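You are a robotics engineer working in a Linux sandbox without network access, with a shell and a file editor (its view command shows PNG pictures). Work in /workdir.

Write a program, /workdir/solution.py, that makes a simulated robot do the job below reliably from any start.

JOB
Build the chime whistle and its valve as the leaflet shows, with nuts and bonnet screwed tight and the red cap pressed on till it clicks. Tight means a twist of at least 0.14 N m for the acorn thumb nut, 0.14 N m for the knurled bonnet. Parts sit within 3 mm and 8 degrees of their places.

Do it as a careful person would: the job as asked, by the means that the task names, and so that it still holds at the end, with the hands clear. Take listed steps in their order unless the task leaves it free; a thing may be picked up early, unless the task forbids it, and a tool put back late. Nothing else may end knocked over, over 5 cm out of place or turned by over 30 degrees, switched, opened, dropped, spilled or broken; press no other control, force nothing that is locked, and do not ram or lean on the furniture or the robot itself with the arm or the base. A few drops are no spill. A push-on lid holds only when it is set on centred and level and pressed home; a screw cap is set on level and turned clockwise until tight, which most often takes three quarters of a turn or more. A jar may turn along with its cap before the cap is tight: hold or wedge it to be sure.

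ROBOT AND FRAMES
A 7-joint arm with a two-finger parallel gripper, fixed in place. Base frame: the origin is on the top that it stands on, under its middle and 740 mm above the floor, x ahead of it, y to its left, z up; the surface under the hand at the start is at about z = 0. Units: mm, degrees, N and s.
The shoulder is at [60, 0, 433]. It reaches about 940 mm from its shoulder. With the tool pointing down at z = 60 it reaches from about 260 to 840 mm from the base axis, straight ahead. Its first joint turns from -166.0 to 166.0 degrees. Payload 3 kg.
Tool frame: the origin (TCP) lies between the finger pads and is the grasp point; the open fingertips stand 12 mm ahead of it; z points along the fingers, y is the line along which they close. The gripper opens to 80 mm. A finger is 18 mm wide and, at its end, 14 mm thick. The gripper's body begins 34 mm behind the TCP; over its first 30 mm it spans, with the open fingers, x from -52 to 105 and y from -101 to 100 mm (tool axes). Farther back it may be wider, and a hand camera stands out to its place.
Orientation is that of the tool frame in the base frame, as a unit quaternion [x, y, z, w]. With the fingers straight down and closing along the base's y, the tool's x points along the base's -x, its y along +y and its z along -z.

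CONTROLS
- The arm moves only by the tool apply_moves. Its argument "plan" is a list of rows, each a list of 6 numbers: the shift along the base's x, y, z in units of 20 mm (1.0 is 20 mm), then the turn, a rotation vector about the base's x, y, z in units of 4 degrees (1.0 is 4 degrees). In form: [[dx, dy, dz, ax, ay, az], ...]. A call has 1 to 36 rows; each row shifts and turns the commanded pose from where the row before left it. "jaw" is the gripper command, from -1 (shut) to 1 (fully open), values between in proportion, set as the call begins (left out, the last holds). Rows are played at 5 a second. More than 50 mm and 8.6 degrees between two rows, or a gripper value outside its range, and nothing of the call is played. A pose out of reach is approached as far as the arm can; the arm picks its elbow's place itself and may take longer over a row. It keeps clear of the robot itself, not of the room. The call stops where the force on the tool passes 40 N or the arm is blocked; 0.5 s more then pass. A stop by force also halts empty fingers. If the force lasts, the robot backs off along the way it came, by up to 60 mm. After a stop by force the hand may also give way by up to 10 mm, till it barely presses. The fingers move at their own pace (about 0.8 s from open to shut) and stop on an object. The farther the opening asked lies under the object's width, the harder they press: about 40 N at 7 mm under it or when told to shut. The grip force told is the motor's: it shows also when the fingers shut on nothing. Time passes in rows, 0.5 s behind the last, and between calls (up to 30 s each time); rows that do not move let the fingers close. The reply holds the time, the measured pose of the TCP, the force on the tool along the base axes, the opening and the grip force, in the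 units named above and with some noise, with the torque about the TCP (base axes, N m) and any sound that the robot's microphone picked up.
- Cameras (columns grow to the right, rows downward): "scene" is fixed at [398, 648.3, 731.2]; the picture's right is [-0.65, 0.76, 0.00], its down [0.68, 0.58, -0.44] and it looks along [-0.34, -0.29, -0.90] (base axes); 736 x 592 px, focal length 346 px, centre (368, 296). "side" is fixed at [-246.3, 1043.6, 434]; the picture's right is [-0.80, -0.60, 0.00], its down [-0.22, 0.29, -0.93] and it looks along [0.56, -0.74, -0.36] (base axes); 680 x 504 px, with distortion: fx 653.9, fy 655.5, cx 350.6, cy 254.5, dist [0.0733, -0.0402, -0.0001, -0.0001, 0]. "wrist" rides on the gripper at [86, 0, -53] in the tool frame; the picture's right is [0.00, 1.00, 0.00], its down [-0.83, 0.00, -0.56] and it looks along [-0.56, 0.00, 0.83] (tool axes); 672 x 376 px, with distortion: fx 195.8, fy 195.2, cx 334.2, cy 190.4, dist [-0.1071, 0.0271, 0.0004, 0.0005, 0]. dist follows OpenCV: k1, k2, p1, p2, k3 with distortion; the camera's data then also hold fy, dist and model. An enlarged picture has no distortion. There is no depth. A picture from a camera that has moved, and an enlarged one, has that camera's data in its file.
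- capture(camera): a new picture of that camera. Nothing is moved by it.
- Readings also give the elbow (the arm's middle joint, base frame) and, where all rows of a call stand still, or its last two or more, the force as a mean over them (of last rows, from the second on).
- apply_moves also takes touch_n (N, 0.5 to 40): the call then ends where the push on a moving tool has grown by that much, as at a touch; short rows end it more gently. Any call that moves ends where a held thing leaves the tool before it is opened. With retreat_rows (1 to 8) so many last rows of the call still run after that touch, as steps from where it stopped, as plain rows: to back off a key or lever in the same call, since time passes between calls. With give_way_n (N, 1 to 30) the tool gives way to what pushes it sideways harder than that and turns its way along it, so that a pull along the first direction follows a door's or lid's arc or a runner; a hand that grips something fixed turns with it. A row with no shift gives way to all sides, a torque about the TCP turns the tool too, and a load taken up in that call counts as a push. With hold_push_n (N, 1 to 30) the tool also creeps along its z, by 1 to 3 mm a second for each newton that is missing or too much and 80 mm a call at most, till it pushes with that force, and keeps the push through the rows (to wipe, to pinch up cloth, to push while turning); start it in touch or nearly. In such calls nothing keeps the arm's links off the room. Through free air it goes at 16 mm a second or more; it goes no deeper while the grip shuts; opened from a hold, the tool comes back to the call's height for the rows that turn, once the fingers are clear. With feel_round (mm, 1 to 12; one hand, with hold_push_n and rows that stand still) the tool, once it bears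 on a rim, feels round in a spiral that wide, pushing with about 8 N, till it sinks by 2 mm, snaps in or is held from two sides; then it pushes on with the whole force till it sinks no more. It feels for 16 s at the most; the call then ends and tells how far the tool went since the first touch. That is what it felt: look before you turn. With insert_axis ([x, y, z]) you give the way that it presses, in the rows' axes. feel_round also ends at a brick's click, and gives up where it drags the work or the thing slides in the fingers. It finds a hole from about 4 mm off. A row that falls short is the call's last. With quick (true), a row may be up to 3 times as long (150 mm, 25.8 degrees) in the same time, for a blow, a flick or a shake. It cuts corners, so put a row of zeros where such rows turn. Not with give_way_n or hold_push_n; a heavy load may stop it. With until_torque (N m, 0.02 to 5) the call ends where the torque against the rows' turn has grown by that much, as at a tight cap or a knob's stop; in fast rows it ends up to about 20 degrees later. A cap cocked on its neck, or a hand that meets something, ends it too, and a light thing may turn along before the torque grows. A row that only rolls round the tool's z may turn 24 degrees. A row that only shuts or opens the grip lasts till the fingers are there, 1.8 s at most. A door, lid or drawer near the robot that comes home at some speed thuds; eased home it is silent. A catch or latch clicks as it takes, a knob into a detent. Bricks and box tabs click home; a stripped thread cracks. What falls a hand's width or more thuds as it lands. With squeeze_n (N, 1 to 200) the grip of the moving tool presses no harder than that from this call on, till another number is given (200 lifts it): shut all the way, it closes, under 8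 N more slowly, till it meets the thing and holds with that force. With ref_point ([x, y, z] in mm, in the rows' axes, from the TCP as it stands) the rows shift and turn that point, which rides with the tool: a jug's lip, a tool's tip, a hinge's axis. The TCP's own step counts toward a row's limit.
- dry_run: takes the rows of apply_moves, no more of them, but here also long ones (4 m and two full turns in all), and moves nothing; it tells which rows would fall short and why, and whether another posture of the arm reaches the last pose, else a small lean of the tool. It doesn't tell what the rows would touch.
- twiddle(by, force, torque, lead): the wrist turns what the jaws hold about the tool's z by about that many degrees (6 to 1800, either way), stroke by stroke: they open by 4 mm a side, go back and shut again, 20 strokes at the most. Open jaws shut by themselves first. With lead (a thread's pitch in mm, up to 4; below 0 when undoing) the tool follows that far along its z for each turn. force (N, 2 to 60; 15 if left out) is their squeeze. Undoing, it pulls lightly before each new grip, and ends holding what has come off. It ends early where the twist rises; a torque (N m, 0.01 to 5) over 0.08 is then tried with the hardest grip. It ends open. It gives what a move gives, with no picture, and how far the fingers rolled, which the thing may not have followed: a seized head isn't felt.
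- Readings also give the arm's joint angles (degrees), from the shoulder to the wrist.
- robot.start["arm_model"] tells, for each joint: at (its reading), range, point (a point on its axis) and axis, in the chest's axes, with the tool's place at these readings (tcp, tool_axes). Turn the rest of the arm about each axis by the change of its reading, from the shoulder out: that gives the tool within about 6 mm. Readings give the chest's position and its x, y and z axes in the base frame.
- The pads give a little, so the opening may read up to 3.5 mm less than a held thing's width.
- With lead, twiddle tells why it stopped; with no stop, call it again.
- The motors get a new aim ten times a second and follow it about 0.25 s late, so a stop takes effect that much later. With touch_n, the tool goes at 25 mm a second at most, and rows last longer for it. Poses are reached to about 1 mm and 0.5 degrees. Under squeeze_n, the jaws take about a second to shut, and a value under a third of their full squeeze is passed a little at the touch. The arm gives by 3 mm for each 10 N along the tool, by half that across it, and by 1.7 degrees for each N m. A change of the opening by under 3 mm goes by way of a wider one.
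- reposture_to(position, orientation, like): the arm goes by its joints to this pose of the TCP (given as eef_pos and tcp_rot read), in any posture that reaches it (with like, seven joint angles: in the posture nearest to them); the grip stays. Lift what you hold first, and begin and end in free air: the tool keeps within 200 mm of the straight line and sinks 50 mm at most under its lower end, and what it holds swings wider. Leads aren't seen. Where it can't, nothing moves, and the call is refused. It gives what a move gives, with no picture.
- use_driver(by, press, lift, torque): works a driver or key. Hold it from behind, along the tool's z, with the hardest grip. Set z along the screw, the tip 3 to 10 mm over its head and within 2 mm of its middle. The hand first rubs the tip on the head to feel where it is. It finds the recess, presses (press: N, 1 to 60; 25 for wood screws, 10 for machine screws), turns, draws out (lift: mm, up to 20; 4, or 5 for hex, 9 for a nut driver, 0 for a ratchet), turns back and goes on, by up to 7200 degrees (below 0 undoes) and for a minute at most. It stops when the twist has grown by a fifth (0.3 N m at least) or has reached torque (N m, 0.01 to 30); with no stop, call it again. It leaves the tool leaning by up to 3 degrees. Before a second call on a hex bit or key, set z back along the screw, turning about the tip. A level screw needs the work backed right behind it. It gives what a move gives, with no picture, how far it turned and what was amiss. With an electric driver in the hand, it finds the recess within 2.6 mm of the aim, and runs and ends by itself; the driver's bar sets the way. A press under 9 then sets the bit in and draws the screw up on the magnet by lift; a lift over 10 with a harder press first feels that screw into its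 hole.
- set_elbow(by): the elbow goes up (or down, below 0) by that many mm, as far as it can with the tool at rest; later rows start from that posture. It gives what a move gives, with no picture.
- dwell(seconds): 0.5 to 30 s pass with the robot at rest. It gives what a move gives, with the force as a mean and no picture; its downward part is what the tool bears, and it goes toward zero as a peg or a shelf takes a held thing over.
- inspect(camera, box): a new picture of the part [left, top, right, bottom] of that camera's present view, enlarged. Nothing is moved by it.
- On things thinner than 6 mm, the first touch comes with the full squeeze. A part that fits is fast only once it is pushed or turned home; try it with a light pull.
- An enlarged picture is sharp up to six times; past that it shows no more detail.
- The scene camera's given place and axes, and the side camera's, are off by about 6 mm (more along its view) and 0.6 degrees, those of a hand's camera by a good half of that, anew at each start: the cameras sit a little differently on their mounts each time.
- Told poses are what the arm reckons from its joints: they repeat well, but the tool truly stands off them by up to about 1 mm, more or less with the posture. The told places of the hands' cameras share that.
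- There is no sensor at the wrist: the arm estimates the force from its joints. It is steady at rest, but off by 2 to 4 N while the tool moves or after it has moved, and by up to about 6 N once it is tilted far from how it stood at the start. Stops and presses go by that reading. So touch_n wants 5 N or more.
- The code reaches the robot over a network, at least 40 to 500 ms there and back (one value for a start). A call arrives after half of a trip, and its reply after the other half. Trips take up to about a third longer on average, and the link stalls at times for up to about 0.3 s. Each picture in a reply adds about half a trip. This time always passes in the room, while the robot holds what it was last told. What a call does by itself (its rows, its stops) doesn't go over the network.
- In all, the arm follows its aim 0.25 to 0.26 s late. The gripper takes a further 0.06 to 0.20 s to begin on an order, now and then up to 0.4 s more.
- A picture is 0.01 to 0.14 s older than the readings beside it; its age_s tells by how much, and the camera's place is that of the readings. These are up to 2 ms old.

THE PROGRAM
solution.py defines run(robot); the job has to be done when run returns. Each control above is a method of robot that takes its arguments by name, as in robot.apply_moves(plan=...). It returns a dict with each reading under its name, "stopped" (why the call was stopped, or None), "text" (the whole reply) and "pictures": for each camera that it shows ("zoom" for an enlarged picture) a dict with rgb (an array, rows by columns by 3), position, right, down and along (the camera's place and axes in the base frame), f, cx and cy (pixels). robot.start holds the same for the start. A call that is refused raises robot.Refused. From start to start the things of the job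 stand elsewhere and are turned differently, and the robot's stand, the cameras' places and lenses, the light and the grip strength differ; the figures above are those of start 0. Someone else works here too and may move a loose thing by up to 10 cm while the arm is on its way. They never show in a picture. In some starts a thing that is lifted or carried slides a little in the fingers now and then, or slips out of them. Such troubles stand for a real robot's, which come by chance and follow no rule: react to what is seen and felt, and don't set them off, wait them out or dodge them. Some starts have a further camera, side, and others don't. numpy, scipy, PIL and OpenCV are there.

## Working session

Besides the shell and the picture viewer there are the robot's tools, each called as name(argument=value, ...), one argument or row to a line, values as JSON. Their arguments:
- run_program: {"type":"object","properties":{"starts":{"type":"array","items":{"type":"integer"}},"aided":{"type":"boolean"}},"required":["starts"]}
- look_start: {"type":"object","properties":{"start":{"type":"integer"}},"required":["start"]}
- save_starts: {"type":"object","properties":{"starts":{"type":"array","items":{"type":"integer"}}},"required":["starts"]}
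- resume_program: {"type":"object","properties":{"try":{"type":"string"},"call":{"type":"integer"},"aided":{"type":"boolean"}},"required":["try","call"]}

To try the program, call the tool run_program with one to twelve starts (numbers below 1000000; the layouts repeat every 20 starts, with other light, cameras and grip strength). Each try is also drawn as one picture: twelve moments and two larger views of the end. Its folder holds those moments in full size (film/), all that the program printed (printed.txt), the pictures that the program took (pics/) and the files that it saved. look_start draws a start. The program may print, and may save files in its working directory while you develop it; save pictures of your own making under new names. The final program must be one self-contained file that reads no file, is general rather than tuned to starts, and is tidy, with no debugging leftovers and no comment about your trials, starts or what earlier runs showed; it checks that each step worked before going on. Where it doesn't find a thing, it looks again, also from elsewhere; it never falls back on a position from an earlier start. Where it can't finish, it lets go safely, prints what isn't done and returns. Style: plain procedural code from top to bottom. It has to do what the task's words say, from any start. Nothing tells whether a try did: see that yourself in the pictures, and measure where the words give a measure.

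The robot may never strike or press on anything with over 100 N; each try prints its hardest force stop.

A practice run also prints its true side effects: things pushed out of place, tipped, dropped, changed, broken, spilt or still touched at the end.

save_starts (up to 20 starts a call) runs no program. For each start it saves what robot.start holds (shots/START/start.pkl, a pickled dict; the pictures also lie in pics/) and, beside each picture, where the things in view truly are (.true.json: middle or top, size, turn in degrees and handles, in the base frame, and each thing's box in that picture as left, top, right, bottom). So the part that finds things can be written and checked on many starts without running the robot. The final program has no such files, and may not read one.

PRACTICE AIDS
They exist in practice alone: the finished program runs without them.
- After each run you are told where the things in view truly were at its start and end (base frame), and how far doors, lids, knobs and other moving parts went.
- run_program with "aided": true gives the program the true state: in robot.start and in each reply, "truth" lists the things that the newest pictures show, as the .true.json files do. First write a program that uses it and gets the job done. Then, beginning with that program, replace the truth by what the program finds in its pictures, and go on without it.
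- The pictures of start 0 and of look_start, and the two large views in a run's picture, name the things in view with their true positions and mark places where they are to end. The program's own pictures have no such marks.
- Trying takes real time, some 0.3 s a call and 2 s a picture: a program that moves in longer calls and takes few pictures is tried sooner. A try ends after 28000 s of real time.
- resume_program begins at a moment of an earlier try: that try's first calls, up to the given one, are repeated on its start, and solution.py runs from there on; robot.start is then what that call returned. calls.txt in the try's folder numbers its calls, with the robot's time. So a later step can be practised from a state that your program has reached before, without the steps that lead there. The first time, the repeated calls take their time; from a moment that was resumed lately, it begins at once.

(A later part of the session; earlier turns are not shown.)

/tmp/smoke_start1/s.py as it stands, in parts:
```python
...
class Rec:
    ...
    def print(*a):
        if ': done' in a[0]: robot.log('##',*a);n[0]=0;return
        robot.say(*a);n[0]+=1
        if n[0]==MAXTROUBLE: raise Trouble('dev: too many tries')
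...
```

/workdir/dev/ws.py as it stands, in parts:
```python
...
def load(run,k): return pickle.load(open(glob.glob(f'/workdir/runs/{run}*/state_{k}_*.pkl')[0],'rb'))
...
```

```bash
cd /workdir && cat src/70_fit.py src/80_screw.py src/90_run.py; cat dev/tail.py
```

```text
# ---------------------------------------------------------------- putting a part on

def refit_manifold(cell, view, pose, spans):
    keep = lambda view, points: ~hidden_by_hand(view, cell['held'], points)
    values, support, _ = fit_manifold(cell, [view], pose, [4, 4, 2, 0.01] + [0.001] * 6, spans, keep)
    return values[:3], support


def track_manifold(cell):
    """Measures the manifold's place anew, and searches for it if it has gone. Tells by how many mm it has moved."""
    before = manifold_points(cell)
    pose, support = refit_manifold(cell, look_at(cell, before, 15), cell['manifold'], [3, 2, 1.5, 1, 0.7, 0.5, 0.4])
    for _ in range(4):
        if support > 0.5:
            cell['manifold'] = pose
            return np.linalg.norm(manifold_points(cell) - before, axis=1).max()
        rise(cell, 200)
        if stand_over(cell, placed(cell['manifold'], 60 * UP), 400):
            found = find_manifold(cell, [photograph(cell)], near(cell['manifold'], 160), 0.4)
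            view = look_at(cell, before, 110)
            starts = [cell['manifold']] + ([] if found is None else [found, found + [0, 0, 180]])
            pose, support = max((refit_manifold(cell, view, start, [10, 8, 6, 4, 3, 2, 1.5, 1, 0.7]) for start in starts), key=lambda fit: fit[1])
            before = before + 1000 * UP * (support > 0.5)
    raise Trouble('the manifold was not found again')


def find_tip(cell, shape, foot, low, high):
    """Where the axis of something upright on the manifold is, going by its edges between two heights."""
    foot = placed(cell['manifold'], foot)
    view = look_at(cell, foot * [1, 1, 0] + np.array([low * UP, high * UP]), shape['radius'] + 8)
    keep = lambda view, points: (points[:, 2] > low) & (points[:, 2] < high + 1) & ~hidden_by_hand(view, cell['held'], points)
    model = part_model(shape, lambda values: (foot + np.append(values, 0), UP), 0.5)
    fits = [fit_edges([view], model, np.zeros(2), [1.5, 1.5], FINE_SPANS, keep)]
    if shape['colour'] == 'steel' and 'kind' in shape:
        fits += [fit_edges([view], model, 2 * way, [1.5, 1.5], FINE_SPANS[1:], keep) for way in CIRCLE[::3]]
    values, support, _ = max(fits, key=lambda fit: fit[1] - 0.01 * np.linalg.norm(fit[0]))
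    return (foot + np.append(values, 0)) * [1, 1, 0], support


def bring(cell, step):
    """Carries the held part to its seat and measures both. Gives the plan, with the seat's place."""
    for _ in range(4):
        plan = plan_placing(cell, room_of(cell), cell['held'], step)
        if plan is None:
            cell['held']['unsure'] = True
            raise Trouble(f"the {step['name']} cannot be put on as it is held")
        cell['tried'].append((plan['home'], plan['R']))
        try:
            travel(cell, plan['high'][0], plan['R'], plan['high'][1])
        except NoWay:
            continue
        if track_manifold(cell) > 5:
            continue
        go(cell, plan['view'], plan['R'], rest=2)
        if check_hold(cell) > 4:
            continue
        plan['tip'], support = find_tip(cell, *step['onto'], step['over'][2] - step['bare'], step['over'][2])
        if support > 0.3:
            return plan
    raise Trouble(f"the seat of the {step['name']} could not be measured")


def lower_onto(cell, step, plan):
    """Lowers the held part onto its seat; where it lands on the rim, lifts it and feels for the hole."""
    hold = cell['held']
    R = upright_frame(hold, plan['azimuth'])
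    first, last = plan['tip'] - R @ hold['foot'], placed(cell['manifold'], step['over']) * [1, 1, 0] - R @ hold['foot']
    last = last if step['name'] in ('plunger', 'bonnet', 'cap') else first
    goal = step['home'] + plan['drop'] - (3 if step['drop'] == 0 and step['name'] != 'plunger' else 0)
    go(cell, first + max(step['over'][2] + 12, (cell['p'] - first)[2]) * UP, R, rest=0)
    offset, around = np.zeros(3), [size * np.append(way, 0) for size, ways in ((1.4, CIRCLE[:18:3]), (2.8, CIRCLE[::2])) for way in ways]
    for attempt in range(14):
        go(cell, first + offset + (step['entry'] + 4) * UP, R, speed=90, rest=2)
        before = cell['p'] - cell['aim'][0]
        reply = slide(cell, first + offset + max(goal, step['entry'] - 7) * UP, speed=25, rest=0, touch_n=step['push']) if last is not first else None
        if not (reply and reply['stopped']):
            slide(cell, last + offset + goal * UP, speed=25, touch_n=step['push'])
        if (cell['p'] - first)[2] < step['inside']:
            return
        pushed = (cell['p'] - first - offset - before) * [1, 1, 0]
        offset = offset + 0.9 * unit(pushed) if np.linalg.norm(pushed) > 0.3 and attempt % 3 < 2 else around.pop(0)
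    raise Trouble(f"the {step['name']} does not go on")


def seated(cell, step, height):
    """Looks whether a step's part sits on its seat, with its foot at about that height."""
    part = dict(name=step['name'], axis=UP, foot=placed(cell['manifold'], step['over'] * [1, 1, 0] + height * UP))
    others = [(SHAPES[other['name']], placed(cell['manifold'], other['foot'])) for other in cell['built'] if other['step'] != step['title']]
    others = [(shape, foot) for shape, foot in others + [(FITTINGS[3][0], placed(cell['manifold'], FITTINGS[3][1]))]
              if np.linalg.norm((foot - part['foot'])[:2]) > 5 or foot[2] + shape['height'] < height + SHAPES[part['name']]['height'] - 3]

    def keep(view, points):
        return ~np.any([behind_part(shape, foot, UP, points, view['p']) for shape, foot in others], 0)
    for attempt in range(3):
        if attempt == 0 or stand_over(cell, middle(part), 190):
            view = look_at(cell, surface(part), 12)
            fits = [fit_part([view], dict(part, foot=part['foot'] + up * UP), [0.8, 0.8, 1.5, 1, 1, 0.01], FINE_SPANS, keep=keep) for up in (0, 2.5, -2.5)]
            found, support = max(fits, key=lambda fit: fit[1])
            if support > 0.5 * SHAPES[part['name']]['crisp'] and abs(found['foot'][2] - height) < 4:
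                return True
    return False


def enter_built(cell, step, height):
    cell['built'] = [part for part in cell['built'] if part['step'] != step['title']]
    cell['built'].append(dict(step=step['title'], name=step['name'], axis=UP, foot=step['over'] * [1, 1, 0] + height * UP))


def put_on(cell, step):
    """Puts the held part on its seat, lets go and sees that it has stayed there."""
    plan, cell['clicked'] = bring(cell, step), False
    lower_onto(cell, step, plan)
    if 'tight' in step:
        start_thread(cell, step)
    spot = cell['p']
    let_go(cell)
    rise(cell, max(step['over'][2], step['home'] + SHAPES[step['name']]['height']) + 20)
    if not seated(cell, step, step['home']):
        cell['lost'] = step['name'], spot
        raise Trouble(f"the {step['name']} is not on its seat")
    enter_built(cell, step, step['home'])
# ---------------------------------------------------------------- screwing and pressing

def sweep(cell, centre, angle, sink=0.0, rate=24, **options):
    """Turns the hand clockwise about the vertical line through a centre. Tells whether it was stopped."""
    p, R = cell['aim']
    rolling = R[2, 2] < -0.9995 and np.linalg.norm((p - centre)[:2]) < 0.01
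    count = int(abs(angle) / min(rate, 24 if rolling else 8) - 0.001) + 1
    places = [swung(p, R, centre, angle * share)[0] - sink * share * UP for share in np.linspace(0, 1, count + 1)]
    rows = [np.append(shift / 20, (R[:, 2] if rolling else -UP) * angle / count / 4).tolist() for shift in np.diff(places, axis=0)]
    if send(cell, 'apply_moves', plan=[[0.0] * 6] * ('jaw' in options) + rows, **options)['stopped']:
        return True
    cell['aim'] = places[-1], swung(p, R, centre, angle)[1]
    return False


def start_thread(cell, step):
    """Gives the held part its first turn on the thread, pressing lightly."""
    p, R = cell['p'] - 1.2 * UP, upright_frame(cell['held'], heading(np.cross(UP, cell['R'][:, 1])))
    centre = p + R @ cell['held']['foot']
    slide(cell, p, R, rest=0)
    angle = turning_room(room_of(cell), p, R, centre, cell['held']['width'] + 8, cell['joints'], 1)[0]
    if angle > 0:
        sweep(cell, centre, min(angle, 200 if R[2, 2] < -0.95 else 90), rate=8 if R[2, 2] < -0.95 else 4)


def resists(cell, step, plan):
    """Tries a nut or bonnet with short slow turns. Tells whether it stands up to the twist that counts as tight."""
    held = 0
    for _ in range(4):
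        held += sweep(cell, plan['centre'], min(25, plan['span']), rate=5, jaw=-1, squeeze_n=SQUEEZE[step['name']], until_torque=TIGHT)
        set_jaws(cell, plan['opening'], squeeze_n=200)
        go(cell, *plan['pose'], rest=0)
        if held == 2:
            return True
    return False


def stroke(cell, step, plan, angle):
    """Grips a nut or bonnet, turns it by an angle, lets go and turns back. Once it is tight, the fingers slip on it."""
    (p, R), centre, sink = plan['pose'], plan['centre'], PITCH * angle / 360
    stopped = sweep(cell, centre, angle, sink, jaw=-1, squeeze_n=SQUEEZE[step['name']])
    if not -3.5 < cell['opening'] - SHAPES[step['name']]['grips'][0][1] < 2.5:
        cell['lost'] = cell['built'].pop()['name'], centre
        raise Trouble(f"the {step['name']} is not between the fingers")
    if stopped:
        set_jaws(cell, plan['opening'], squeeze_n=200)
        angle, sink = angle / 2 - spin_of(cell['R'] @ swung(p, R, centre, angle / 2)[1].T)[2], 0
        go(cell, *swung(p, R, centre, angle), rest=0)
    if sweep(cell, centre, -angle, -sink, jaw=plan['opening'] / 40 - 1, squeeze_n=200):
        raise Trouble(f"the hand was stopped as it turned round the {step['name']}")
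    part = cell['built'][-1]
    part['foot'] = part['foot'] - UP * min(PITCH * angle / 360, part['foot'][2] - step['tight'])


def tighten(cell, step):
    """Screws a started nut or bonnet down, stroke by stroke, until it is tight."""
    plan = plan_strokes(dict(cell, built=cell['built'][:-1]), step)
    if plan is None or plan['span'] < 20:
        raise Trouble(f"there is no room to turn the {step['name']}")
    p, R = plan['pose']
    cell['tried'].append((p, R))
    travel(cell, p + 50 * UP, R, plan['posture'], opening=plan['opening'] + 6)
    if track_manifold(cell) > 3:
        raise Trouble('the manifold has moved')
    shift = (placed(cell['manifold'], step['over']) - plan['centre']) * [1, 1, 0]
    plan.update(pose=(p + shift, R), centre=plan['centre'] + shift)
    go(cell, p + shift + 28 * UP, R, rest=0, jaw=plan['opening'] / 40 - 1)
    go(cell, p + shift, speed=25, touch_n=10)
    for turns in [(cell['built'][-1]['foot'][2] - step['tight']) / PITCH + 1.7] + [1] * 3:
        count = int(np.ceil(360 * turns / min(plan['span'], 275)))
        for _ in range(count):
            stroke(cell, step, plan, 360 * turns / count)
        if resists(cell, step, plan):
            break
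    else:
        raise Trouble(f"the {step['name']} does not get tight")
    rise(cell, 180)
    if not seated(cell, step, step['tight']):
        cell['lost'] = cell['built'].pop()['name'], plan['centre']
        raise Trouble(f"the {step['name']} is not down on its seat")


def press_home(cell, step):
    """Presses the cap down with the shut fingertips until it clicks."""
    room, ways = room_of(cell), []
    top = placed(cell['manifold'], step['over']) * [1, 1, 0] + (step['home'] + SHAPES['cap']['height'] + 12) * UP
    for R in tool_frame(np.arange(0, 360, 20)):
        found = posture_for(room, top, R, cell['joints'], 0.01, [top + 30 * UP])
        if found and hand_clearance(room_of(dict(cell, built=cell['built'][:-1])), top - 8 * UP, R, 6) > 0:
            ways.append((found[1] + tried_before(cell, top, R), R, found[0]))
    if not ways:
        raise Trouble('there is no room to press the cap')
    _, R, posture = min(ways, key=lambda way: way[0])
    cell['tried'].append((top, R))
    travel(cell, top + 30 * UP, R, posture, opening=0)
    if track_manifold(cell) > 2:
        raise Trouble('the manifold has moved')
    for force in (25, 31):
        if not cell['clicked']:
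            go(cell, top + 10 * UP, rest=2)
            slide(cell, top - 16 * UP, speed=10, touch_n=force)
    rise(cell, 170)
    if not seated(cell, step, step['home']):
        cell['lost'] = cell['built'].pop()['name'], top
        raise Trouble('the cap is not on its stem')
    if not cell['clicked']:
        raise Trouble('the cap has not clicked')
# ---------------------------------------------------------------- the job

def recover(cell, step):
    """Gets the hand clear after a setback, and finds a part that has gone astray."""
    if cell['held'] is None and 1.5 < cell['opening'] < 45 and cell['gripping']:
        set_jaws(cell, cell['opening'] + 7, squeeze_n=200)
    if lowest(cell, cell['p'], cell['R']) < 160:
        rise(cell, 170)
    hold = cell['held']
    if hold is not None and (hold.get('unsure') or hold['name'] != step['name']):
        hold['unsure'] = True
        set_down(cell, 0 if abs(lean_of(hold)) < 35 else SHAPES[hold['name']]['rest'])
    if cell['lost'] is not None:
        (name, spot), cell['lost'] = cell['lost'], None
        set_jaws(cell, 80)
        at_seat = name == step['name'] and np.linalg.norm((spot - placed(cell['manifold'], step['over']))[:2]) < 25
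        if at_seat and stand_over(cell, placed(cell['manifold'], step['over']), 260):
            track_manifold(cell)
            if any(seated(cell, step, step[height]) for height in ('home', 'tight') if height in step):
                return enter_built(cell, step, step['home'])
        look_for(cell, name, spot)


def carry_out(cell, step):
    """Does one step of the leaflet, trying again after a setback."""
    cell['tried'], cell['clicked'] = [], False
    for attempt in range(20):
        try:
            if attempt:
                recover(cell, step)
            if not any(part['step'] == step['title'] for part in cell['built']):
                if cell['held'] is None:
                    fetch(cell, step)
                if cell['held'] is None:
                    continue
                put_on(cell, step)
            if 'tight' in step:
                tighten(cell, step)
            if step['name'] == 'cap' and not cell['clicked']:
                press_home(cell, step)
            return
        except Trouble as trouble:
            print(f"{step['title']}: {trouble}")
    raise Trouble(f"the {step['title']} could not be fitted")


def stand_clear(cell):
    """Puts down whatever is still held and leaves the hand open, well above the work."""
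    for _ in range(3):
        try:
            if cell['held'] is None and cell['gripping']:
                set_jaws(cell, cell['opening'] + 7, squeeze_n=200)
            rise(cell, 200)
            if cell['held'] is not None:
                cell['held']['unsure'] = True
                set_down(cell, 0 if abs(lean_of(cell['held'])) < 35 else SHAPES[cell['held']['name']]['rest'])
            return set_jaws(cell, 80)
        except Trouble as trouble:
            print(f'While standing clear: {trouble}')


def new_cell(robot):
    """All that the program knows about the robot and its surroundings."""
    cell = dict(robot=robot, error=np.zeros(6), manifold=None, wall=None, leaflet=None, boards=[],
                loose=[], built=[], held=None, lost=None, looks=[], tried=[], clicked=False)
    note(cell, robot.start)
    view = cell['lens'] = as_view(robot.start['pictures']['wrist'])
    cell['mount'] = (view['told_p'] - cell['p']) @ cell['R'], view['told_R'] @ cell['R']
    return cell


def run(robot):
    cell, steps = new_cell(robot), list(STEPS)
    try:
        views = survey_furniture(cell)
        search(cell, list(SHAPES), specks(cell, views), 10)
        while steps:
            carry_out(cell, steps[0])
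            print(f"{steps.pop(0)['title']}: done")
    except Trouble as trouble:
        print(f"Stopping: {trouble}. Not done: {', '.join(step['title'] for step in steps)}.")
    stand_clear(cell)


# ---- practice tracing
import os, pickle, time
def pack(r):
    r=dict(r)
    if 'pictures' in r: r['pictures']={k:dict(v,rgb=cv2.imencode('.png',np.asarray(v['rgb']))[1]) for k,v in r['pictures'].items() if k in('wrist','zoom')}
    return r
class Rec:
    def __init__(s,robot,n=0):
        s.robot=robot;s.start=robot.start;s.Refused=robot.Refused;s.n=n;s.t=0;s.f=open('rec.pkl','wb');pickle.dump(('start',{},pack(robot.start)),s.f)
    def __getattr__(s,control):
        def call(**a):
            try: r=getattr(s.robot,control)(**a)
            except s.Refused as e: pickle.dump((control,a,str(e)),s.f);s.log('REFUSED',control,e);raise
            s.n+=1;s.t=r.get('time',s.t);pickle.dump((control,a,pack(r) if control in('capture','inspect') else {k:v for k,v in r.items() if k!='pictures'}),s.f);s.f.flush()
            b={k:(round(v,2) if k=='jaw' else v if k!='plan' else f'{len(v)}x{(np.sum(v,0)*[20,20,20,4,4,4]).round(1)}') for k,v in a.items() if k not in('orientation','position','like','camera')}
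            s.log(s.n,control[:7],*[f'{k}={v}' for k,v in b.items()],'->',*[f'{k[:3]}={r[k]}' for k in('time','eef_pos','force','wrist_torque','opening','joint angles') if k in r])
            rest=r.get('text','').split('chest axes')[-1].split('\n')[1:] if 'eef_pos' in r else []
            if rest: s.log('    TEXT',' | '.join(rest)[:300])
            return r
        return call
    def log(s,*a):
        with open('trace.txt','a') as f: _print(*a,file=f)
    def say(s,*a): print(f'[{s.n} {s.t:.0f}s]',*a);s.log('##',*a)
_run,_carry,_print=run,carry_out,print
def run(robot):
    global carry_out,print
    np.set_printoptions(precision=2,suppress=True,linewidth=200)
    robot=Rec(robot);robot.say=lambda *a:(_print(f'[{robot.n} {robot.t:.0f}s]',*a),robot.log('##',*a));t0=time.time();n=[0]
    ks=SUBSET.get(int(os.getcwd().split('start')[-1]) if 'start' in os.getcwd() else -1)
    def print(*a):
        if ': done' in a[0]: robot.log('##',*a);n[0]=0;return
        robot.say(*a);n[0]+=1
        if n[0]==MAXTROUBLE: raise Trouble('dev: too many tries')
    def carry_out(cell,step):
        k=[s['title'] for s in STEPS].index(step['title'])
        if ks is not None and k not in ks: return
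        if time.time()-t0>BUDGET: raise Trouble('dev: out of time')
        pickle.dump({k:v for k,v in cell.items() if k!='robot'},open(f'state_{k}_{robot.n}.pkl','wb'))
        _carry(cell,step)
    _run(robot)
    robot.say('end, real',round(time.time()-t0),'cpu',round(time.process_time()))
```

```bash
cd /workdir && cat dev/at.py dev/ed.py dev/py dev/why.py dev/smoke.py dev/mm.sh; ls runs; nproc; free -g
```

```text
"""the cell of a recorded run at call n (replayed with the run's own code, or with core if own=False)"""
import sys,os,re,types;sys.path.insert(0,'/workdir/dev')
from real import *
def own_code(run):
    t=open(glob.glob(f'/workdir/runs/{run}*/solution.py')[0]).read().split('# ---- practice tracing')[0]
    m=types.ModuleType('own');exec(compile(t,'own','exec'),m.__dict__);return m
def cell_at(run,n,own=True,hooks=None,cache=True):
    c=f'/tmp/cell_{run}_{n}.pkl'
    if cache and own and not hooks and os.path.exists(c): return pickle.load(open(c,'rb'))
    m=own_code(run) if own else core
    S=sorted((int(f[:-4].split('_')[-1]),int(f.split('_')[-2]),f) for f in glob.glob(f'/workdir/runs/{run}*/state_*.pkl'))
    S=[s for s in S if s[0]<=n];rb=Replay(run,n)
    if hooks: hooks(m,rb)
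    try:
        if S:
            cell=pickle.load(open(S[-1][2],'rb'));cell['robot']=rb
            while rb.n<S[-1][0]: rb.n+=not isinstance(pickle.load(rb.f)[2],str)
            m.carry_out(cell,m.STEPS[S[-1][1]])
        else:
            cell=m.new_cell(rb);m.search(cell,list(m.SHAPES),m.specks(cell,m.survey_furniture(cell)),10)
    except (Replay.End,m.Trouble): pass
    cell={k:v for k,v in cell.items() if k!='robot'};cell['truth']=rb.truth
    if own: pickle.dump(cell,open(c,'wb'))
    return cell
def view_at(run,n,cell,R=None):
    R=R or records(run);c,a,r=R[n];r=unpack(r);v=as_view(list(r['pictures'].values())[-1] if c!='inspect' else r['pictures']['zoom'])
    o=[x[2]['opening'] for x in R[:n] if 'opening' in x[2]][-1]
    offset,axes=cell['mount'];T=v['told_R'].T@axes;v['tool']=(v['told_p']-T@offset,T,o);return correct(v,cell['error'])
def overlay(v,cell,g=.75):
    im=bright(v['rgb'],g);O,F,B=room_of(cell)[0]
    for o,f,b in list(zip(O,F,B))[1:]:
        if np.abs(b).max()<1000: dots(im,v,o+box_edges(*b,8)[0]@f.T,(0,255,255))
    for p in cell['loose']: dots(im,v,outline(SHAPES[p['name']],p['foot'],p['axis'],v['p'])[0][::3],(255,0,255))
    return im
def sub(f,a,b,n=1):
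    f='/workdir/src/'+f if not f.startswith('/') else f
    t=open(f).read();assert a in t,(f,a);open(f,'w').write(t.replace(a,b) if n==0 else t.replace(a,b,n))
def func(f,name,new):
    """replace top-level function"""
    import re
    f='/workdir/src/'+f;t=open(f).read()
    m=re.search(r'^def '+name+r'\(.*?(?=^\S|\Z)',t,re.S|re.M);assert m,name
    rest=t[m.end():]
    open(f,'w').write(t[:m.start()]+(new.strip('\n')+'\n' if new else '')+('\n\n' if rest and new else '')+rest)
#!/bin/sh
export OMP_NUM_THREADS=1 PYTHONPATH=$PYTHONPATH:/workdir/dev; exec python3 "$@"
import sys;sys.path.insert(0,'/workdir/dev')
from pl import *
import collections
def why(cell,p,st):
    print(p['name'],p['foot'],p['axis'],'man',cell['manifold'],relative(cell['manifold'],p['foot']),'leaf',relative(cell['leaflet'],p['foot']))
    room=room_of(cell,p,False);n=collections.defaultdict(list);keys={}
    for cost,key,hold,R in grasps(p,st is None):
        q=p['foot']-R@hold['foot'];n['all'].append(key[0]);way = unit(UP - R[:, 2]) if R[2, 2] > -0.9 else UP
        if hand_clearance(room,q,R,hold['width']+8)<.6: continue
        n['clear'].append(key[0])
        if min(hand_clearance(room, q + d * way, R, hold['width'] + 8) for d in (12, 30, HOVER)) < 0.6: continue
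        n['clearup'].append(key[0])
        if not posture_for(room,q,R,cell['joints']): continue
        n['reach'].append(key[0]);high=posture_for(room,q,R,cell['joints'],onward=[q+HOVER*way])
        if not high: continue
        n['hover'].append(key[0])
        if not freed(dict(cell, held=hold, opening=hold['width']), room, q + HOVER * way, R, high[0], 110): continue
        n['raised'].append(key[0]);keys[key]=hold
    print('  ',{k:(len(v),sorted(set(v),key=str) if k!='all' else '') for k,v in n.items()})
    vp=core.viewpoint
    if st is None: return
    for key in list(keys)[::max(1,len(keys)//5)]:
        c=[0]
        def v(*a): c[0]+=1;return vp(*a)
        core.viewpoint=v;r=plan_placing(cell,room,keys[key],st);core.viewpoint=vp;print('  ',key,'ways',c[0],r and round(r['cost'],1))
if __name__=='__main__':
  for lay,k in eval(sys.argv[1]):
    m,cell=world(lay,k,0,float(sys.argv[2]) if len(sys.argv)>2 else 0);st=STEPS[k];p=[q for q in cell['loose'] if q['name']==st['name']][0]
    print(lay,end=' ');why(cell,p,st);why(cell,p,None)
"""runs solution.py on the mock: smoke.py layout [subset]"""
import sys,runpy;sys.path.insert(0,'/workdir/dev')
from mock import *
os.makedirs('/tmp/smoke_start1',exist_ok=True);os.chdir('/tmp/smoke_start1')
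t=open('/workdir/solution.py').read()
if len(sys.argv)>2: t+=f'\nSUBSET={{1:{sys.argv[2]}}}\n'
open('s.py','w').write(t);runpy.run_path('s.py')['run'](Mock(int(sys.argv[1])))
# mm.sh timeout "args" "args" ...
T=$1; shift; cd /workdir
printf '%s\n' "$@" | xargs -P2 -I{} sh -c "OMP_NUM_THREADS=1 OPENBLAS_NUM_THREADS=1 timeout $T python3 dev/mock.py {} > '/tmp/o_{}.txt' 2>&1"
for a in "$@"; do echo "== $a"; grep -v ': done' "/tmp/o_$a.txt" | awk '!/\[seat\]/ || /lean -?[1-9]/' | cut -c1-210 | uniq | head -${N:-14}; tail -1 "/tmp/o_$a.txt" | cut -c1-200; done
002_start0
003_start0
004_start0
004_start11
004_start16
004_start8
005_start0
005_start11
005_start13
005_start18
005_start5
005_start8
006_start12
007_start12
008_start32
008_start52
009_start32
010_start32
011_start52
012_start32
013_start52
014_start32
015_start52
016_start32
017_start32
018_start0
018_start1
018_start10
018_start11
018_start2
018_start3
018_start4
018_start5
018_start6
018_start7
018_start8
018_start9
019_start11
019_start13
019_start16
019_start18
020_start12
020_start20
020_start21
020_start31
021_start20
022_start100
022_start101
022_start111
022_start113
023_start100
023_start101
023_start111
023_start113
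024_start100
024_start102
024_start108
024_start111
025_start102
025_start108
025_start111
025_start120
2
               total        used        free      shared  buff/cache   available
Mem:               3           0           3           0           0           3
Swap:              0           0           0
```

```bash
cd /workdir && cat dev/mock.py; cat dev/furn.py | head -60; ls shots | head -50; python3 -c "
import json
t=json.load(open('shots/8/pics/'+sorted(__import__('os').listdir('shots/8/pics'))[0].split('.')[0]+'.true.json'))
print(json.dumps(t)[:3000])"
```

```text
"""crude kinematic stand-in for the simulator: python3 dev/mock.py layout [seed] [trouble]"""
import sys,os;sys.path.insert(0,'/workdir/dev')
from dv import *
COL=dict(brass=(190,150,50),copper=(190,120,70),steel=(150,150,160),red=(170,45,50))
class Mock:
    class Refused(Exception): pass
    def __init__(s,lay,seed=0,trouble=0,lying=0):
        s.rng=rng=np.random.default_rng(seed);s.trouble=trouble;s.t=0;s.pics=0;s.calls=0
        st=shot(lay);T=truth(lay);m=[t for t in T if t['name']=='manifold'][0]
        s.w=w=dict(manifold=np.array([*m['centre'][:2],m['yaw']],float),loose=[],built=[],held=None,boards=[],wall=None,leaflet=None)
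        w.update(pickle.load(open('/workdir/dev/furn.pkl','rb'))[lay])
        for t in T:
            n='cap' if t['name']=='red cap' else t['name']
            if n in SHAPES: w['loose'].append(s.rest(n,t['centre'].astype(float),t['tilt']>5 or rng.random()<lying))
        for n in SHAPES:
            while sum(p['name']==n for p in w['loose'])<(3 if n=='nut' else 1): w['loose'].append(s.rest(n,s.free(),False,inv=(n=='cap' and lay==11)))
        s.q=np.array(st['joint angles']);s.p=np.array(st['eef_pos']);s.R=Rotation.from_quat(st['tcp_rot']).as_matrix();s.o=80.;s.force=0
        v=as_view(st['pictures']['wrist']);s.lens=v;s.mount=((v['told_p']-s.p)@s.R,v['told_R']@s.R);s.start=st;s.turned={};s.on=None;s.sound=''
    def free(s,c=None,r=250):
        room=room_of(s.w)
        while True:
            x=np.append((placed(s.w['manifold'],[0,0,0]) if c is None else c)[:2]+s.rng.uniform(-r,r,2),30);r+=.5
            if 300<np.hypot(*x[:2])<800 and block_distance(room,x[None]+20*UP)[0]>38 and cdist(x[None,:2],room[1][:,:2]).min()>45 and all(abs(box_distance(relative(b,x)[:2],*BOARD[:,:2]))>35 for b in s.w['boards']): return x
    def rest(s,n,c,lying,inv=False):
        room=room_of(s.w)
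        for _ in range(40):
            p=resting(n,c,-UP if inv else pointing(s.rng.uniform(0,360),SHAPES[n]['rest']) if lying else UP,ground_under(s.w,c));P=surface(p)
            if not lying or block_distance(room,P+.5*UP).min()>0 and cdist(P,room[1]).min()>4 and block_distance(room,P*[1,1,0]+UP*(3+ground_under(s.w,c))).min()>2.5: break
        return p
    def world(s):
        w=s.w;P=list(w['loose'])+[dict(p,foot=placed(w['manifold'],p['foot'])) for p in w['built']]
        if w['held']: P.append(dict(w['held'],foot=s.p+s.R@w['held']['foot'],axis=s.R@w['held']['axis']))
        return P
    def render(s,v,size):
        w=s.w;im=np.zeros((*size,3),'u1');im[:]=(110,140,110);v['rgb']=im
        def box(pose,b,c,R=np.eye(3)):
            paint(v,im,placed(pose,box_edges(*b,20)[0]@R.T),[int(x*.75) for x in c]);t=b.copy();t[0,2]=t[1,2]
            if R[2,2]==1: paint(v,im,placed(pose,box_edges(*t,20)[0]),c)
        paint(v,im,placed(w['wall'],box_edges(np.array([0,-1500,0.]),np.array([0,1500,1500.]),60)[0]),(120,120,125))
        for b in w['boards']: box(b,BOARD,(205,175,140))
        box(w['leaflet'],LEAFLET,(255,255,255),turn(1,LEAFLET_LEAN));box([0,0,0],STAND,(50,50,55))
        box(w['manifold'],PLATE,(70,68,80));box(w['manifold'],BAR,COL['brass'])
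        th=[(sh,placed(w['manifold'],f),UP) for sh,f in FITTINGS]+[(SHAPES[p['name']],p['foot'],p['axis']) for p in s.world()]
        def key(t):
            top=t[1]+t[2]*t[0]['height'];return -round(np.linalg.norm((t[1]-v['p'])[:2])/4)*1000+(t[1][2] if 'kind' in t[0] else 0)
        for sh,f,a in sorted(th,key=key):
            if not in_picture(v,project(v,f+a*sh['height']/2),-900): continue
            c=COL[sh['colour']]
            for k,ring in enumerate(sh['rings']): paint(v,im,f+ring@frame_about(a).T,c)
            hi=f+a*sh['height'];r=sh['profile'][sh['profile'][:,1]==sh['height'],0]
            if np.dot(v['p']-hi,a)>0:
                for rr,g in ((r.max(),1.25),(r.min(),.6)): paint(v,im,hi+np.column_stack([rr*CIRCLE,np.zeros(20)])@frame_about(a).T,[min(255,int(x*g)) for x in c])
            for u in project(v,outline(sh,f,a,v['p'],.3)[0]): cv2.circle(im,(int(u[0]),int(u[1])),0,[int(x*.6) for x in c],-1)
            if sh.get('kind') in('chamber','spindle','bell') and abs(relative(w['manifold'],f)[1])<.1:
                for sh2,f2 in FITTINGS[:3]:
                    if abs(relative(w['manifold'],f)[0]-f2[0])<1: paint(v,im,placed(w['manifold'],np.maximum(f2+sh2['rings'][0],[-999,-999,hi[2]])),COL['steel'])
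        return im
    def picture(s,box):
        s.pics+=1;L=s.lens;v=dict(p=s.p+s.R@s.mount[0],R=s.mount[1]@s.R.T,f=L['f'],c=L['c'],dist=L['dist']);size=L['rgb'].shape[:2]
        if box is not None:
            rays=sight(v,np.array([box[:2],box[2:],[box[0],box[3]],[box[2],box[1]]],float))@v['R'].T;e=rays[:,:2]/rays[:,2:];lo,hi=e.min(0),e.max(0)
            f=min(np.array([672,378])/(hi-lo));size=(378,672);v.update(f=np.array([f,f]),c=np.array([335.5,188.5])-f*(lo+hi)/2,dist=None)
        im=s.render(v,size)
        if os.environ.get('PICS'): cv2.imwrite(f'/tmp/m{s.pics:03d}.jpg',im[...,::-1])
        return dict(rgb=im,position=v['p'],right=v['R'][0],down=v['R'][1],along=v['R'][2],f=v['f'][0],fy=v['f'][1],cx=v['c'][0]+.5,cy=v['c'][1]+.5,dist=v['dist'])
    def capture(s,camera): return dict(pictures=dict(wrist=s.picture(None)))
    def inspect(s,camera,box): return dict(pictures=dict(zoom=s.picture(box)))
    def reply(s,stop=None):
        s.calls+=1;t,s.sound=s.sound,''
        return {'stopped':stop,'text':'','heard':t or None,'time':s.t,'eef_pos':s.p.round(1).tolist(),'tcp_rot':Rotation.from_matrix(s.R).as_quat().tolist(),'opening':s.o,'grasp_force':s.force,'joint angles':s.q.tolist(),'force':[0,0,0],'wrist_torque':[0,0,0]}
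    def mishap(s):
        w=s.w
        if w['held'] and s.rng.random()<s.trouble*.05:
            h=w['held'];w['held']=None;s.o=0;k=SHAPES[h['name']]['kind']
            w['loose'].append(s.rest(h['name'],s.free(s.p,80),s.rng.random()<.8,inv=k in('cap','chamber') and s.rng.random()<.4));print('   [drop]',h['name'],w['loose'][-1]['foot'],w['loose'][-1]['axis'])
        elif w['held'] and s.rng.random()<s.trouble*.05: w['held']['foot']=w['held']['foot']-2.5*w['held']['axis'];print('   [slide]')
    def reposture_to(s,position,orientation,like):
        s.t+=.9+np.abs(np.array(like)-s.q).max()/45;s.q=np.array(like);s.p=np.array(position);s.R=Rotation.from_quat(orientation).as_matrix();s.mishap()
        w=s.w
        if not w['held'] and w['loose'] and s.p[2]<200 and s.rng.random()<s.trouble*.05:
            k=np.argmin([np.linalg.norm(p['foot']-s.p) for p in w['loose']]);p=w['loose'].pop(k);x=s.free(p['foot'],70);w['loose'].append(resting(p['name'],x,p['axis'],ground_under(w,x)));print('   [moved]',p['name'])
        if w['held'] and s.rng.random()<s.trouble*.01: w['manifold']=w['manifold']+[-30*np.cos(np.radians(w['leaflet'][2])),-30*np.sin(np.radians(w['leaflet'][2])),8];print('   [manifold moved]')
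        return s.reply()
    def seat(s,h):
        foot=relative(s.w['manifold'],s.p+s.R@h['foot'])
        for st in STEPS:
            if st['name']==h['name'] and np.linalg.norm((foot-st['over'])[:2])<4 and foot[2]<st['entry']+.1: return st,foot
        return None,foot
    def jaw(s,o):
        w=s.w;s.t+=.25+abs(o-s.o)/100
        if w['held'] and o>s.o:
            h,w['held']=w['held'],None;st,foot=s.seat(h);a=s.R@h['axis']
            if st:
                print('   [seat]',st['title'],(foot-st['over'])[:2],round(foot[2]-st['home'],1),round(angle_between(a,UP),1),'lean',round(lean_of(h)),'turned',s.turned.get(st['title']))
                w['built'].append(dict(name=h['name'],step=st['title'],axis=UP,foot=st['over']*[1,1,0]+UP*st['home']))
            else:
                c=s.p+s.R@middle(h);t=angle_between(a,UP);w['loose'].append(resting(h['name'],c,UP if t<20 else -UP if t>125 else pointing(heading(a),SHAPES[h['name']]['rest']),ground_under(w,c)));print('   [down]',h['name'],c,round(t))
        if o<s.o and not w['held']:
            for p in s.world()[::-1]:
                P=(surface(p)-s.p)@s.R;P=P[(abs(P[:,0])<9)&(P[:,2]>-14)&(P[:,2]<12)]
                if len(P) and abs(P[:,1]).max()<s.o/2+.3:
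                    ends=abs(p['axis']@s.R[:,1])>.9;sh=SHAPES[p['name']];wd=sh['height'] if ends else min((g[1] for g in sh['grips']),key=lambda g:abs(g-np.ptp(P[:,1])))
                    if o>wd: continue
                    s.o=wd-.5;s.force=25
                    if 'step' in p: s.on=[b for b in w['built'] if b['step']==p['step']][0]
                    else:
                        w['loose']=[x for x in w['loose'] if x is not p];w['held']=dict(name=p['name'],foot=(p['foot']-s.p)@s.R,axis=p['axis']@s.R);h=w['held']
                        if ends: return
                        c=h['foot']-h['axis']*np.dot(h['foot'],h['axis']);a=unit(h['axis']*[1,0,1]);h['foot']=c*[1,0,1]+a*np.dot(h['foot'],h['axis']);h['axis']=a
                    return
        if not w['held']: s.o=o;s.force=25*(o==0);s.on=None
    def ik(s):
        q=s.q.copy()
        for it in range(40):
            P,F=forward(q+np.vstack([np.zeros(7),.01*np.eye(7)]));P,F=P[:,-1],F[:,-1]
            e=np.append(s.p-P[0],5*spin_of(s.R@F[0].T))
            if np.abs(e).max()<.3 and it>1: s.q=q;return True
            J=np.column_stack([P[1:]-P[0],5*Rotation.from_matrix(F[1:]@F[0].T).as_rotvec(degrees=True)]).T/.01
            free=np.ones(7)
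            for _ in range(2):
                K=J*free;G=K.T@np.linalg.inv(K@K.T+.05*np.eye(6));dq=G@e+0
                free=free*((q+dq>LIMITS[:,0]-2)&(q+dq<LIMITS[:,1]+2))
            q=np.clip(q+dq*min(1,10/(1e-9+np.abs(dq).max())),LIMITS[:,0]-2,LIMITS[:,1]+2)
        return False
    def apply_moves(s,plan,jaw=None,touch_n=None,until_torque=None,squeeze_n=None,quick=False):
        plan=np.array(plan);assert 1<=len(plan)<=36,len(plan);w=s.w;s.t+=.75
        if jaw is not None: assert -1<=jaw<=1;s.jaw((jaw+1)*40)
        if s.p[2]>130: s.mishap()
        for r in plan:
            d,a=r[:3]*20,r[3:]*4;roll=np.linalg.norm(d)<1.5 and np.linalg.norm(np.cross(a,s.R[:,2]))<.5
            assert np.linalg.norm(d)<=50*(1+2*quick) and np.linalg.norm(a)<=(24.01 if roll else 8.6*(1+2*quick)),r
            n=int(np.linalg.norm(d)/.5)+1 if touch_n else 1;s.t+=max(.2,np.linalg.norm(d)/25 if touch_n else 0)
            for _ in range(n):
                s.p=s.p+d/n;s.R=spin(a/n)@s.R
                if w['held']:
                    st,foot=s.seat(w['held'])
                    if st and a[2]: s.turned[st['title']]=s.turned.get(st['title'],0)-a[2]/n
                    if st and touch_n and d[2]<0 and (np.linalg.norm((foot-st['over'])[:2])>1.2 and foot[2]>st['entry']-1 or foot[2]<st['home']-.5): return s.reply('touch')
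                elif touch_n and s.o==0 and s.p[2]<128.5: s.sound='snap';return s.reply('touch')
            t0=track(s.q,s.p,s.R)
            if t0 is not None: s.q=t0[-1]
            else: print('   [LIMIT]',s.p,s.q.round())
            if not s.ik(): print('   [REACH]',s.p,s.q);s.p=s.p-d;s.R=spin(-a)@s.R;return s.reply('out of reach')
            c=hand_clearance(room_of(dict(w,built=[b for b in w['built'] if b is not s.on and b['name']!='cap']),pegs=False),s.p,s.R,s.o+1.5) if s.p[2]<190 else 9
            if c<-1.2: print('   [HIT]',round(c,1),s.p,s.o)
            if s.on:
                k=s.on['step'];s.turned[k]=s.turned.get(k,0)-a[2];st=[x for x in STEPS if x['title']==k][0];need=(st['home']-st['tight'])*360
                s.on['foot'][2]=max(st['tight'],st['home']-s.turned[k]/360)
                if s.turned[k]>need and until_torque and a[2]<0: return s.reply('torque')
        return s.reply()
if __name__=='__main__':
    a=[float(x) for x in sys.argv[1:]]+[0,0,0];m=Mock(int(a[0]),int(a[1]),a[2],a[3]);t=time.time()
    def pr(*x): print(f'{m.t:5.0f}s cpu{time.process_time():4.0f} p{m.pics}',*x,flush=True)
    tr=core.travel
    def travel_(cell,p,R,posture,**k):
        try: return tr(cell,p,R,posture,**k)
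        except NoWay:
            room=room_of(cell);print('   [noway]',cell['p'].round(),cell['joints'].round(),p.round(),posture.round(),[(raised(cell,room,cell['p'],cell['R'],cell['joints'],h) is not None,raised(cell,room,p,R,posture,h) is not None) for h in (110,180,250,330)]);raise
    core.travel=travel_
    core.print=pr;core.run(m)
    print('END',a[:4],len(m.w['built']),'sim',round(m.t),'cpu',round(time.process_time()),'pics',m.pics,'calls',m.calls,{k[-9:]:round(v) for k,v in m.turned.items() if v>90})
from dv import *
out={}
for s in range(20):
    try:
        if s<12: d=pickle.load(open(f'/workdir/runs/018_start{s}/look.pkl','rb'))
        else: d=pickle.load(open(f'/workdir/runs/019_start{s}/all.pkl','rb'))
    except Exception as e: continue
    V=(d['views'] if isinstance(d,dict) else d[1] if isinstance(d,tuple) else d)[:3]
    m=[t for t in truth(s) if t['name']=='manifold'][0];cell=dict(manifold=np.array([*m['centre'][:2],m['yaw']],float),green=table_colour(V))
    find_furniture(cell,V);out[s]={k:cell[k] for k in('wall','leaflet','boards')};print(s,out[s]["leaflet"],relative(out[s]["leaflet"],out[s]["wall"]*[1,1,0])[0].round(),relative(cell['leaflet'],m['centre']),m['yaw']-cell['leaflet'][2],[relative(cell['leaflet'],b*[1,1,0])[:2] for b in cell['boards']])
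pickle.dump(out,open('/workdir/dev/furn.pkl','wb'))
0
1
10
11
12
13
14
15
16
17
18
19
2
3
4
5
6
7
8
9
{"time_s": 0.0, "things": [{"name": "whistle manifold", "centre": [283.0, 354.0, 70.0], "size": [250.0, 90.0, 140.0], "yaw": 17.0, "tilt": 0, "foot_top_z": [0.0, 140.0], "box": [312, 249, 418, 342]}, {"name": "small steam chamber", "centre": [140.0, 558.0, 11.0], "size": [26.0, 26.0, 21.0], "yaw": 109.0, "tilt": 0, "foot_top_z": [0.0, 21.0], "box": [458, 346, 472, 359]}, {"name": "small whistle spindle", "centre": [198.0, 515.0, 29.0], "size": [21.0, 21.0, 57.0], "yaw": 79.0, "tilt": 0, "foot_top_z": [0.0, 57.0], "box": [425, 334, 438, 350]}, {"name": "small whistle bell", "centre": [238.0, 507.0, 23.0], "size": [26.0, 26.0, 45.0], "yaw": 177.0, "tilt": 0, "foot_top_z": [0.0, 45.0], "box": [405, 337, 420, 355]}, {"name": "middle steam chamber", "centre": [151.0, 751.0, 11.0], "size": [32.0, 32.0, 21.0], "yaw": -41.0, "tilt": 0, "foot_top_z": [0.0, 21.0], "box": [505, 443, 525, 464]}, {"name": "middle whistle spindle", "centre": [275.0, 693.0, 45.0], "size": [27.0, 27.0, 70.0], "yaw": 74.0, "tilt": 0, "foot_top_z": [10.0, 80.0], "box": [430, 439, 451, 456]}, {"name": "middle whistle bell", "centre": [112.0, 628.0, 29.0], "size": [32.0, 32.0, 58.0], "yaw": -51.0, "tilt": 0, "foot_top_z": [0.0, 58.0], "box": [484, 367, 512, 389]}, {"name": "large steam chamber", "centre": [500.0, 652.0, 11.0], "size": [38.0, 38.0, 21.0], "yaw": -63.0, "tilt": 0, "foot_top_z": [0.0, 21.0], "box": [299, 462, 322, 489]}, {"name": "large whistle spindle", "centre": [420.0, 774.0, 52.0], "size": [33.0, 33.0, 84.0], "yaw": -156.0, "tilt": 0, "foot_top_z": [10.0, 94.0], "box": [370, 526, 391, 563]}, {"name": "large whistle bell", "centre": [414.0, 516.0, 36.0], "size": [38.0, 38.0, 72.0], "yaw": 54.0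, "tilt": 0, "foot_top_z": [0.0, 72.0], "box": [321, 365, 345, 392]}, {"name": "valve spring", "centre": [491.0, 107.0, 6.0], "size": [12.0, 11.0, 30.0], "yaw": 110.0, "tilt": 90, "foot_top_z": [-2.0, 14.0], "box": [254, 240, 266, 249]}, {"name": "valve plunger", "centre": [300.0, 229.0, 22.0], "size": [13.0, 13.0, 44.0], "yaw": -59.0, "tilt": 0, "foot_top_z": [0.0, 44.0], "box": [341, 249, 346, 261]}, {"name": "acorn thumb nut", "centre": [403.0, -12.0, 13.0], "size": [20.0, 20.0, 25.0], "yaw": -132.0, "tilt": 0, "foot_top_z": [0.0, 25.0], "box": [279, 200, 287, 210]}, {"name": "acorn thumb nut", "centre": [224.0, 73.0, 23.0], "size": [20.0, 20.0, 25.0], "yaw": -11.0, "tilt": 0, "foot_top_z": [10.0, 35.0], "box": [347, 202, 355, 212]}, {"name": "acorn thumb nut", "centre": [285.0, 140.0, 23.0], "size": [20.0, 20.0, 25.0], "yaw": -74.0, "tilt": 0, "foot_top_z": [10.0, 35.0], "box": [334, 225, 342, 234]}, {"name": "knurled bonnet", "centre": [347.0, -35.0, 13.0], "size": [26.0, 26.0, 33.0], "yaw": 13.0, "tilt": 90, "foot_top_z": [-3.0, 29.0], "box": [293, 187, 306, 201]}]}
```

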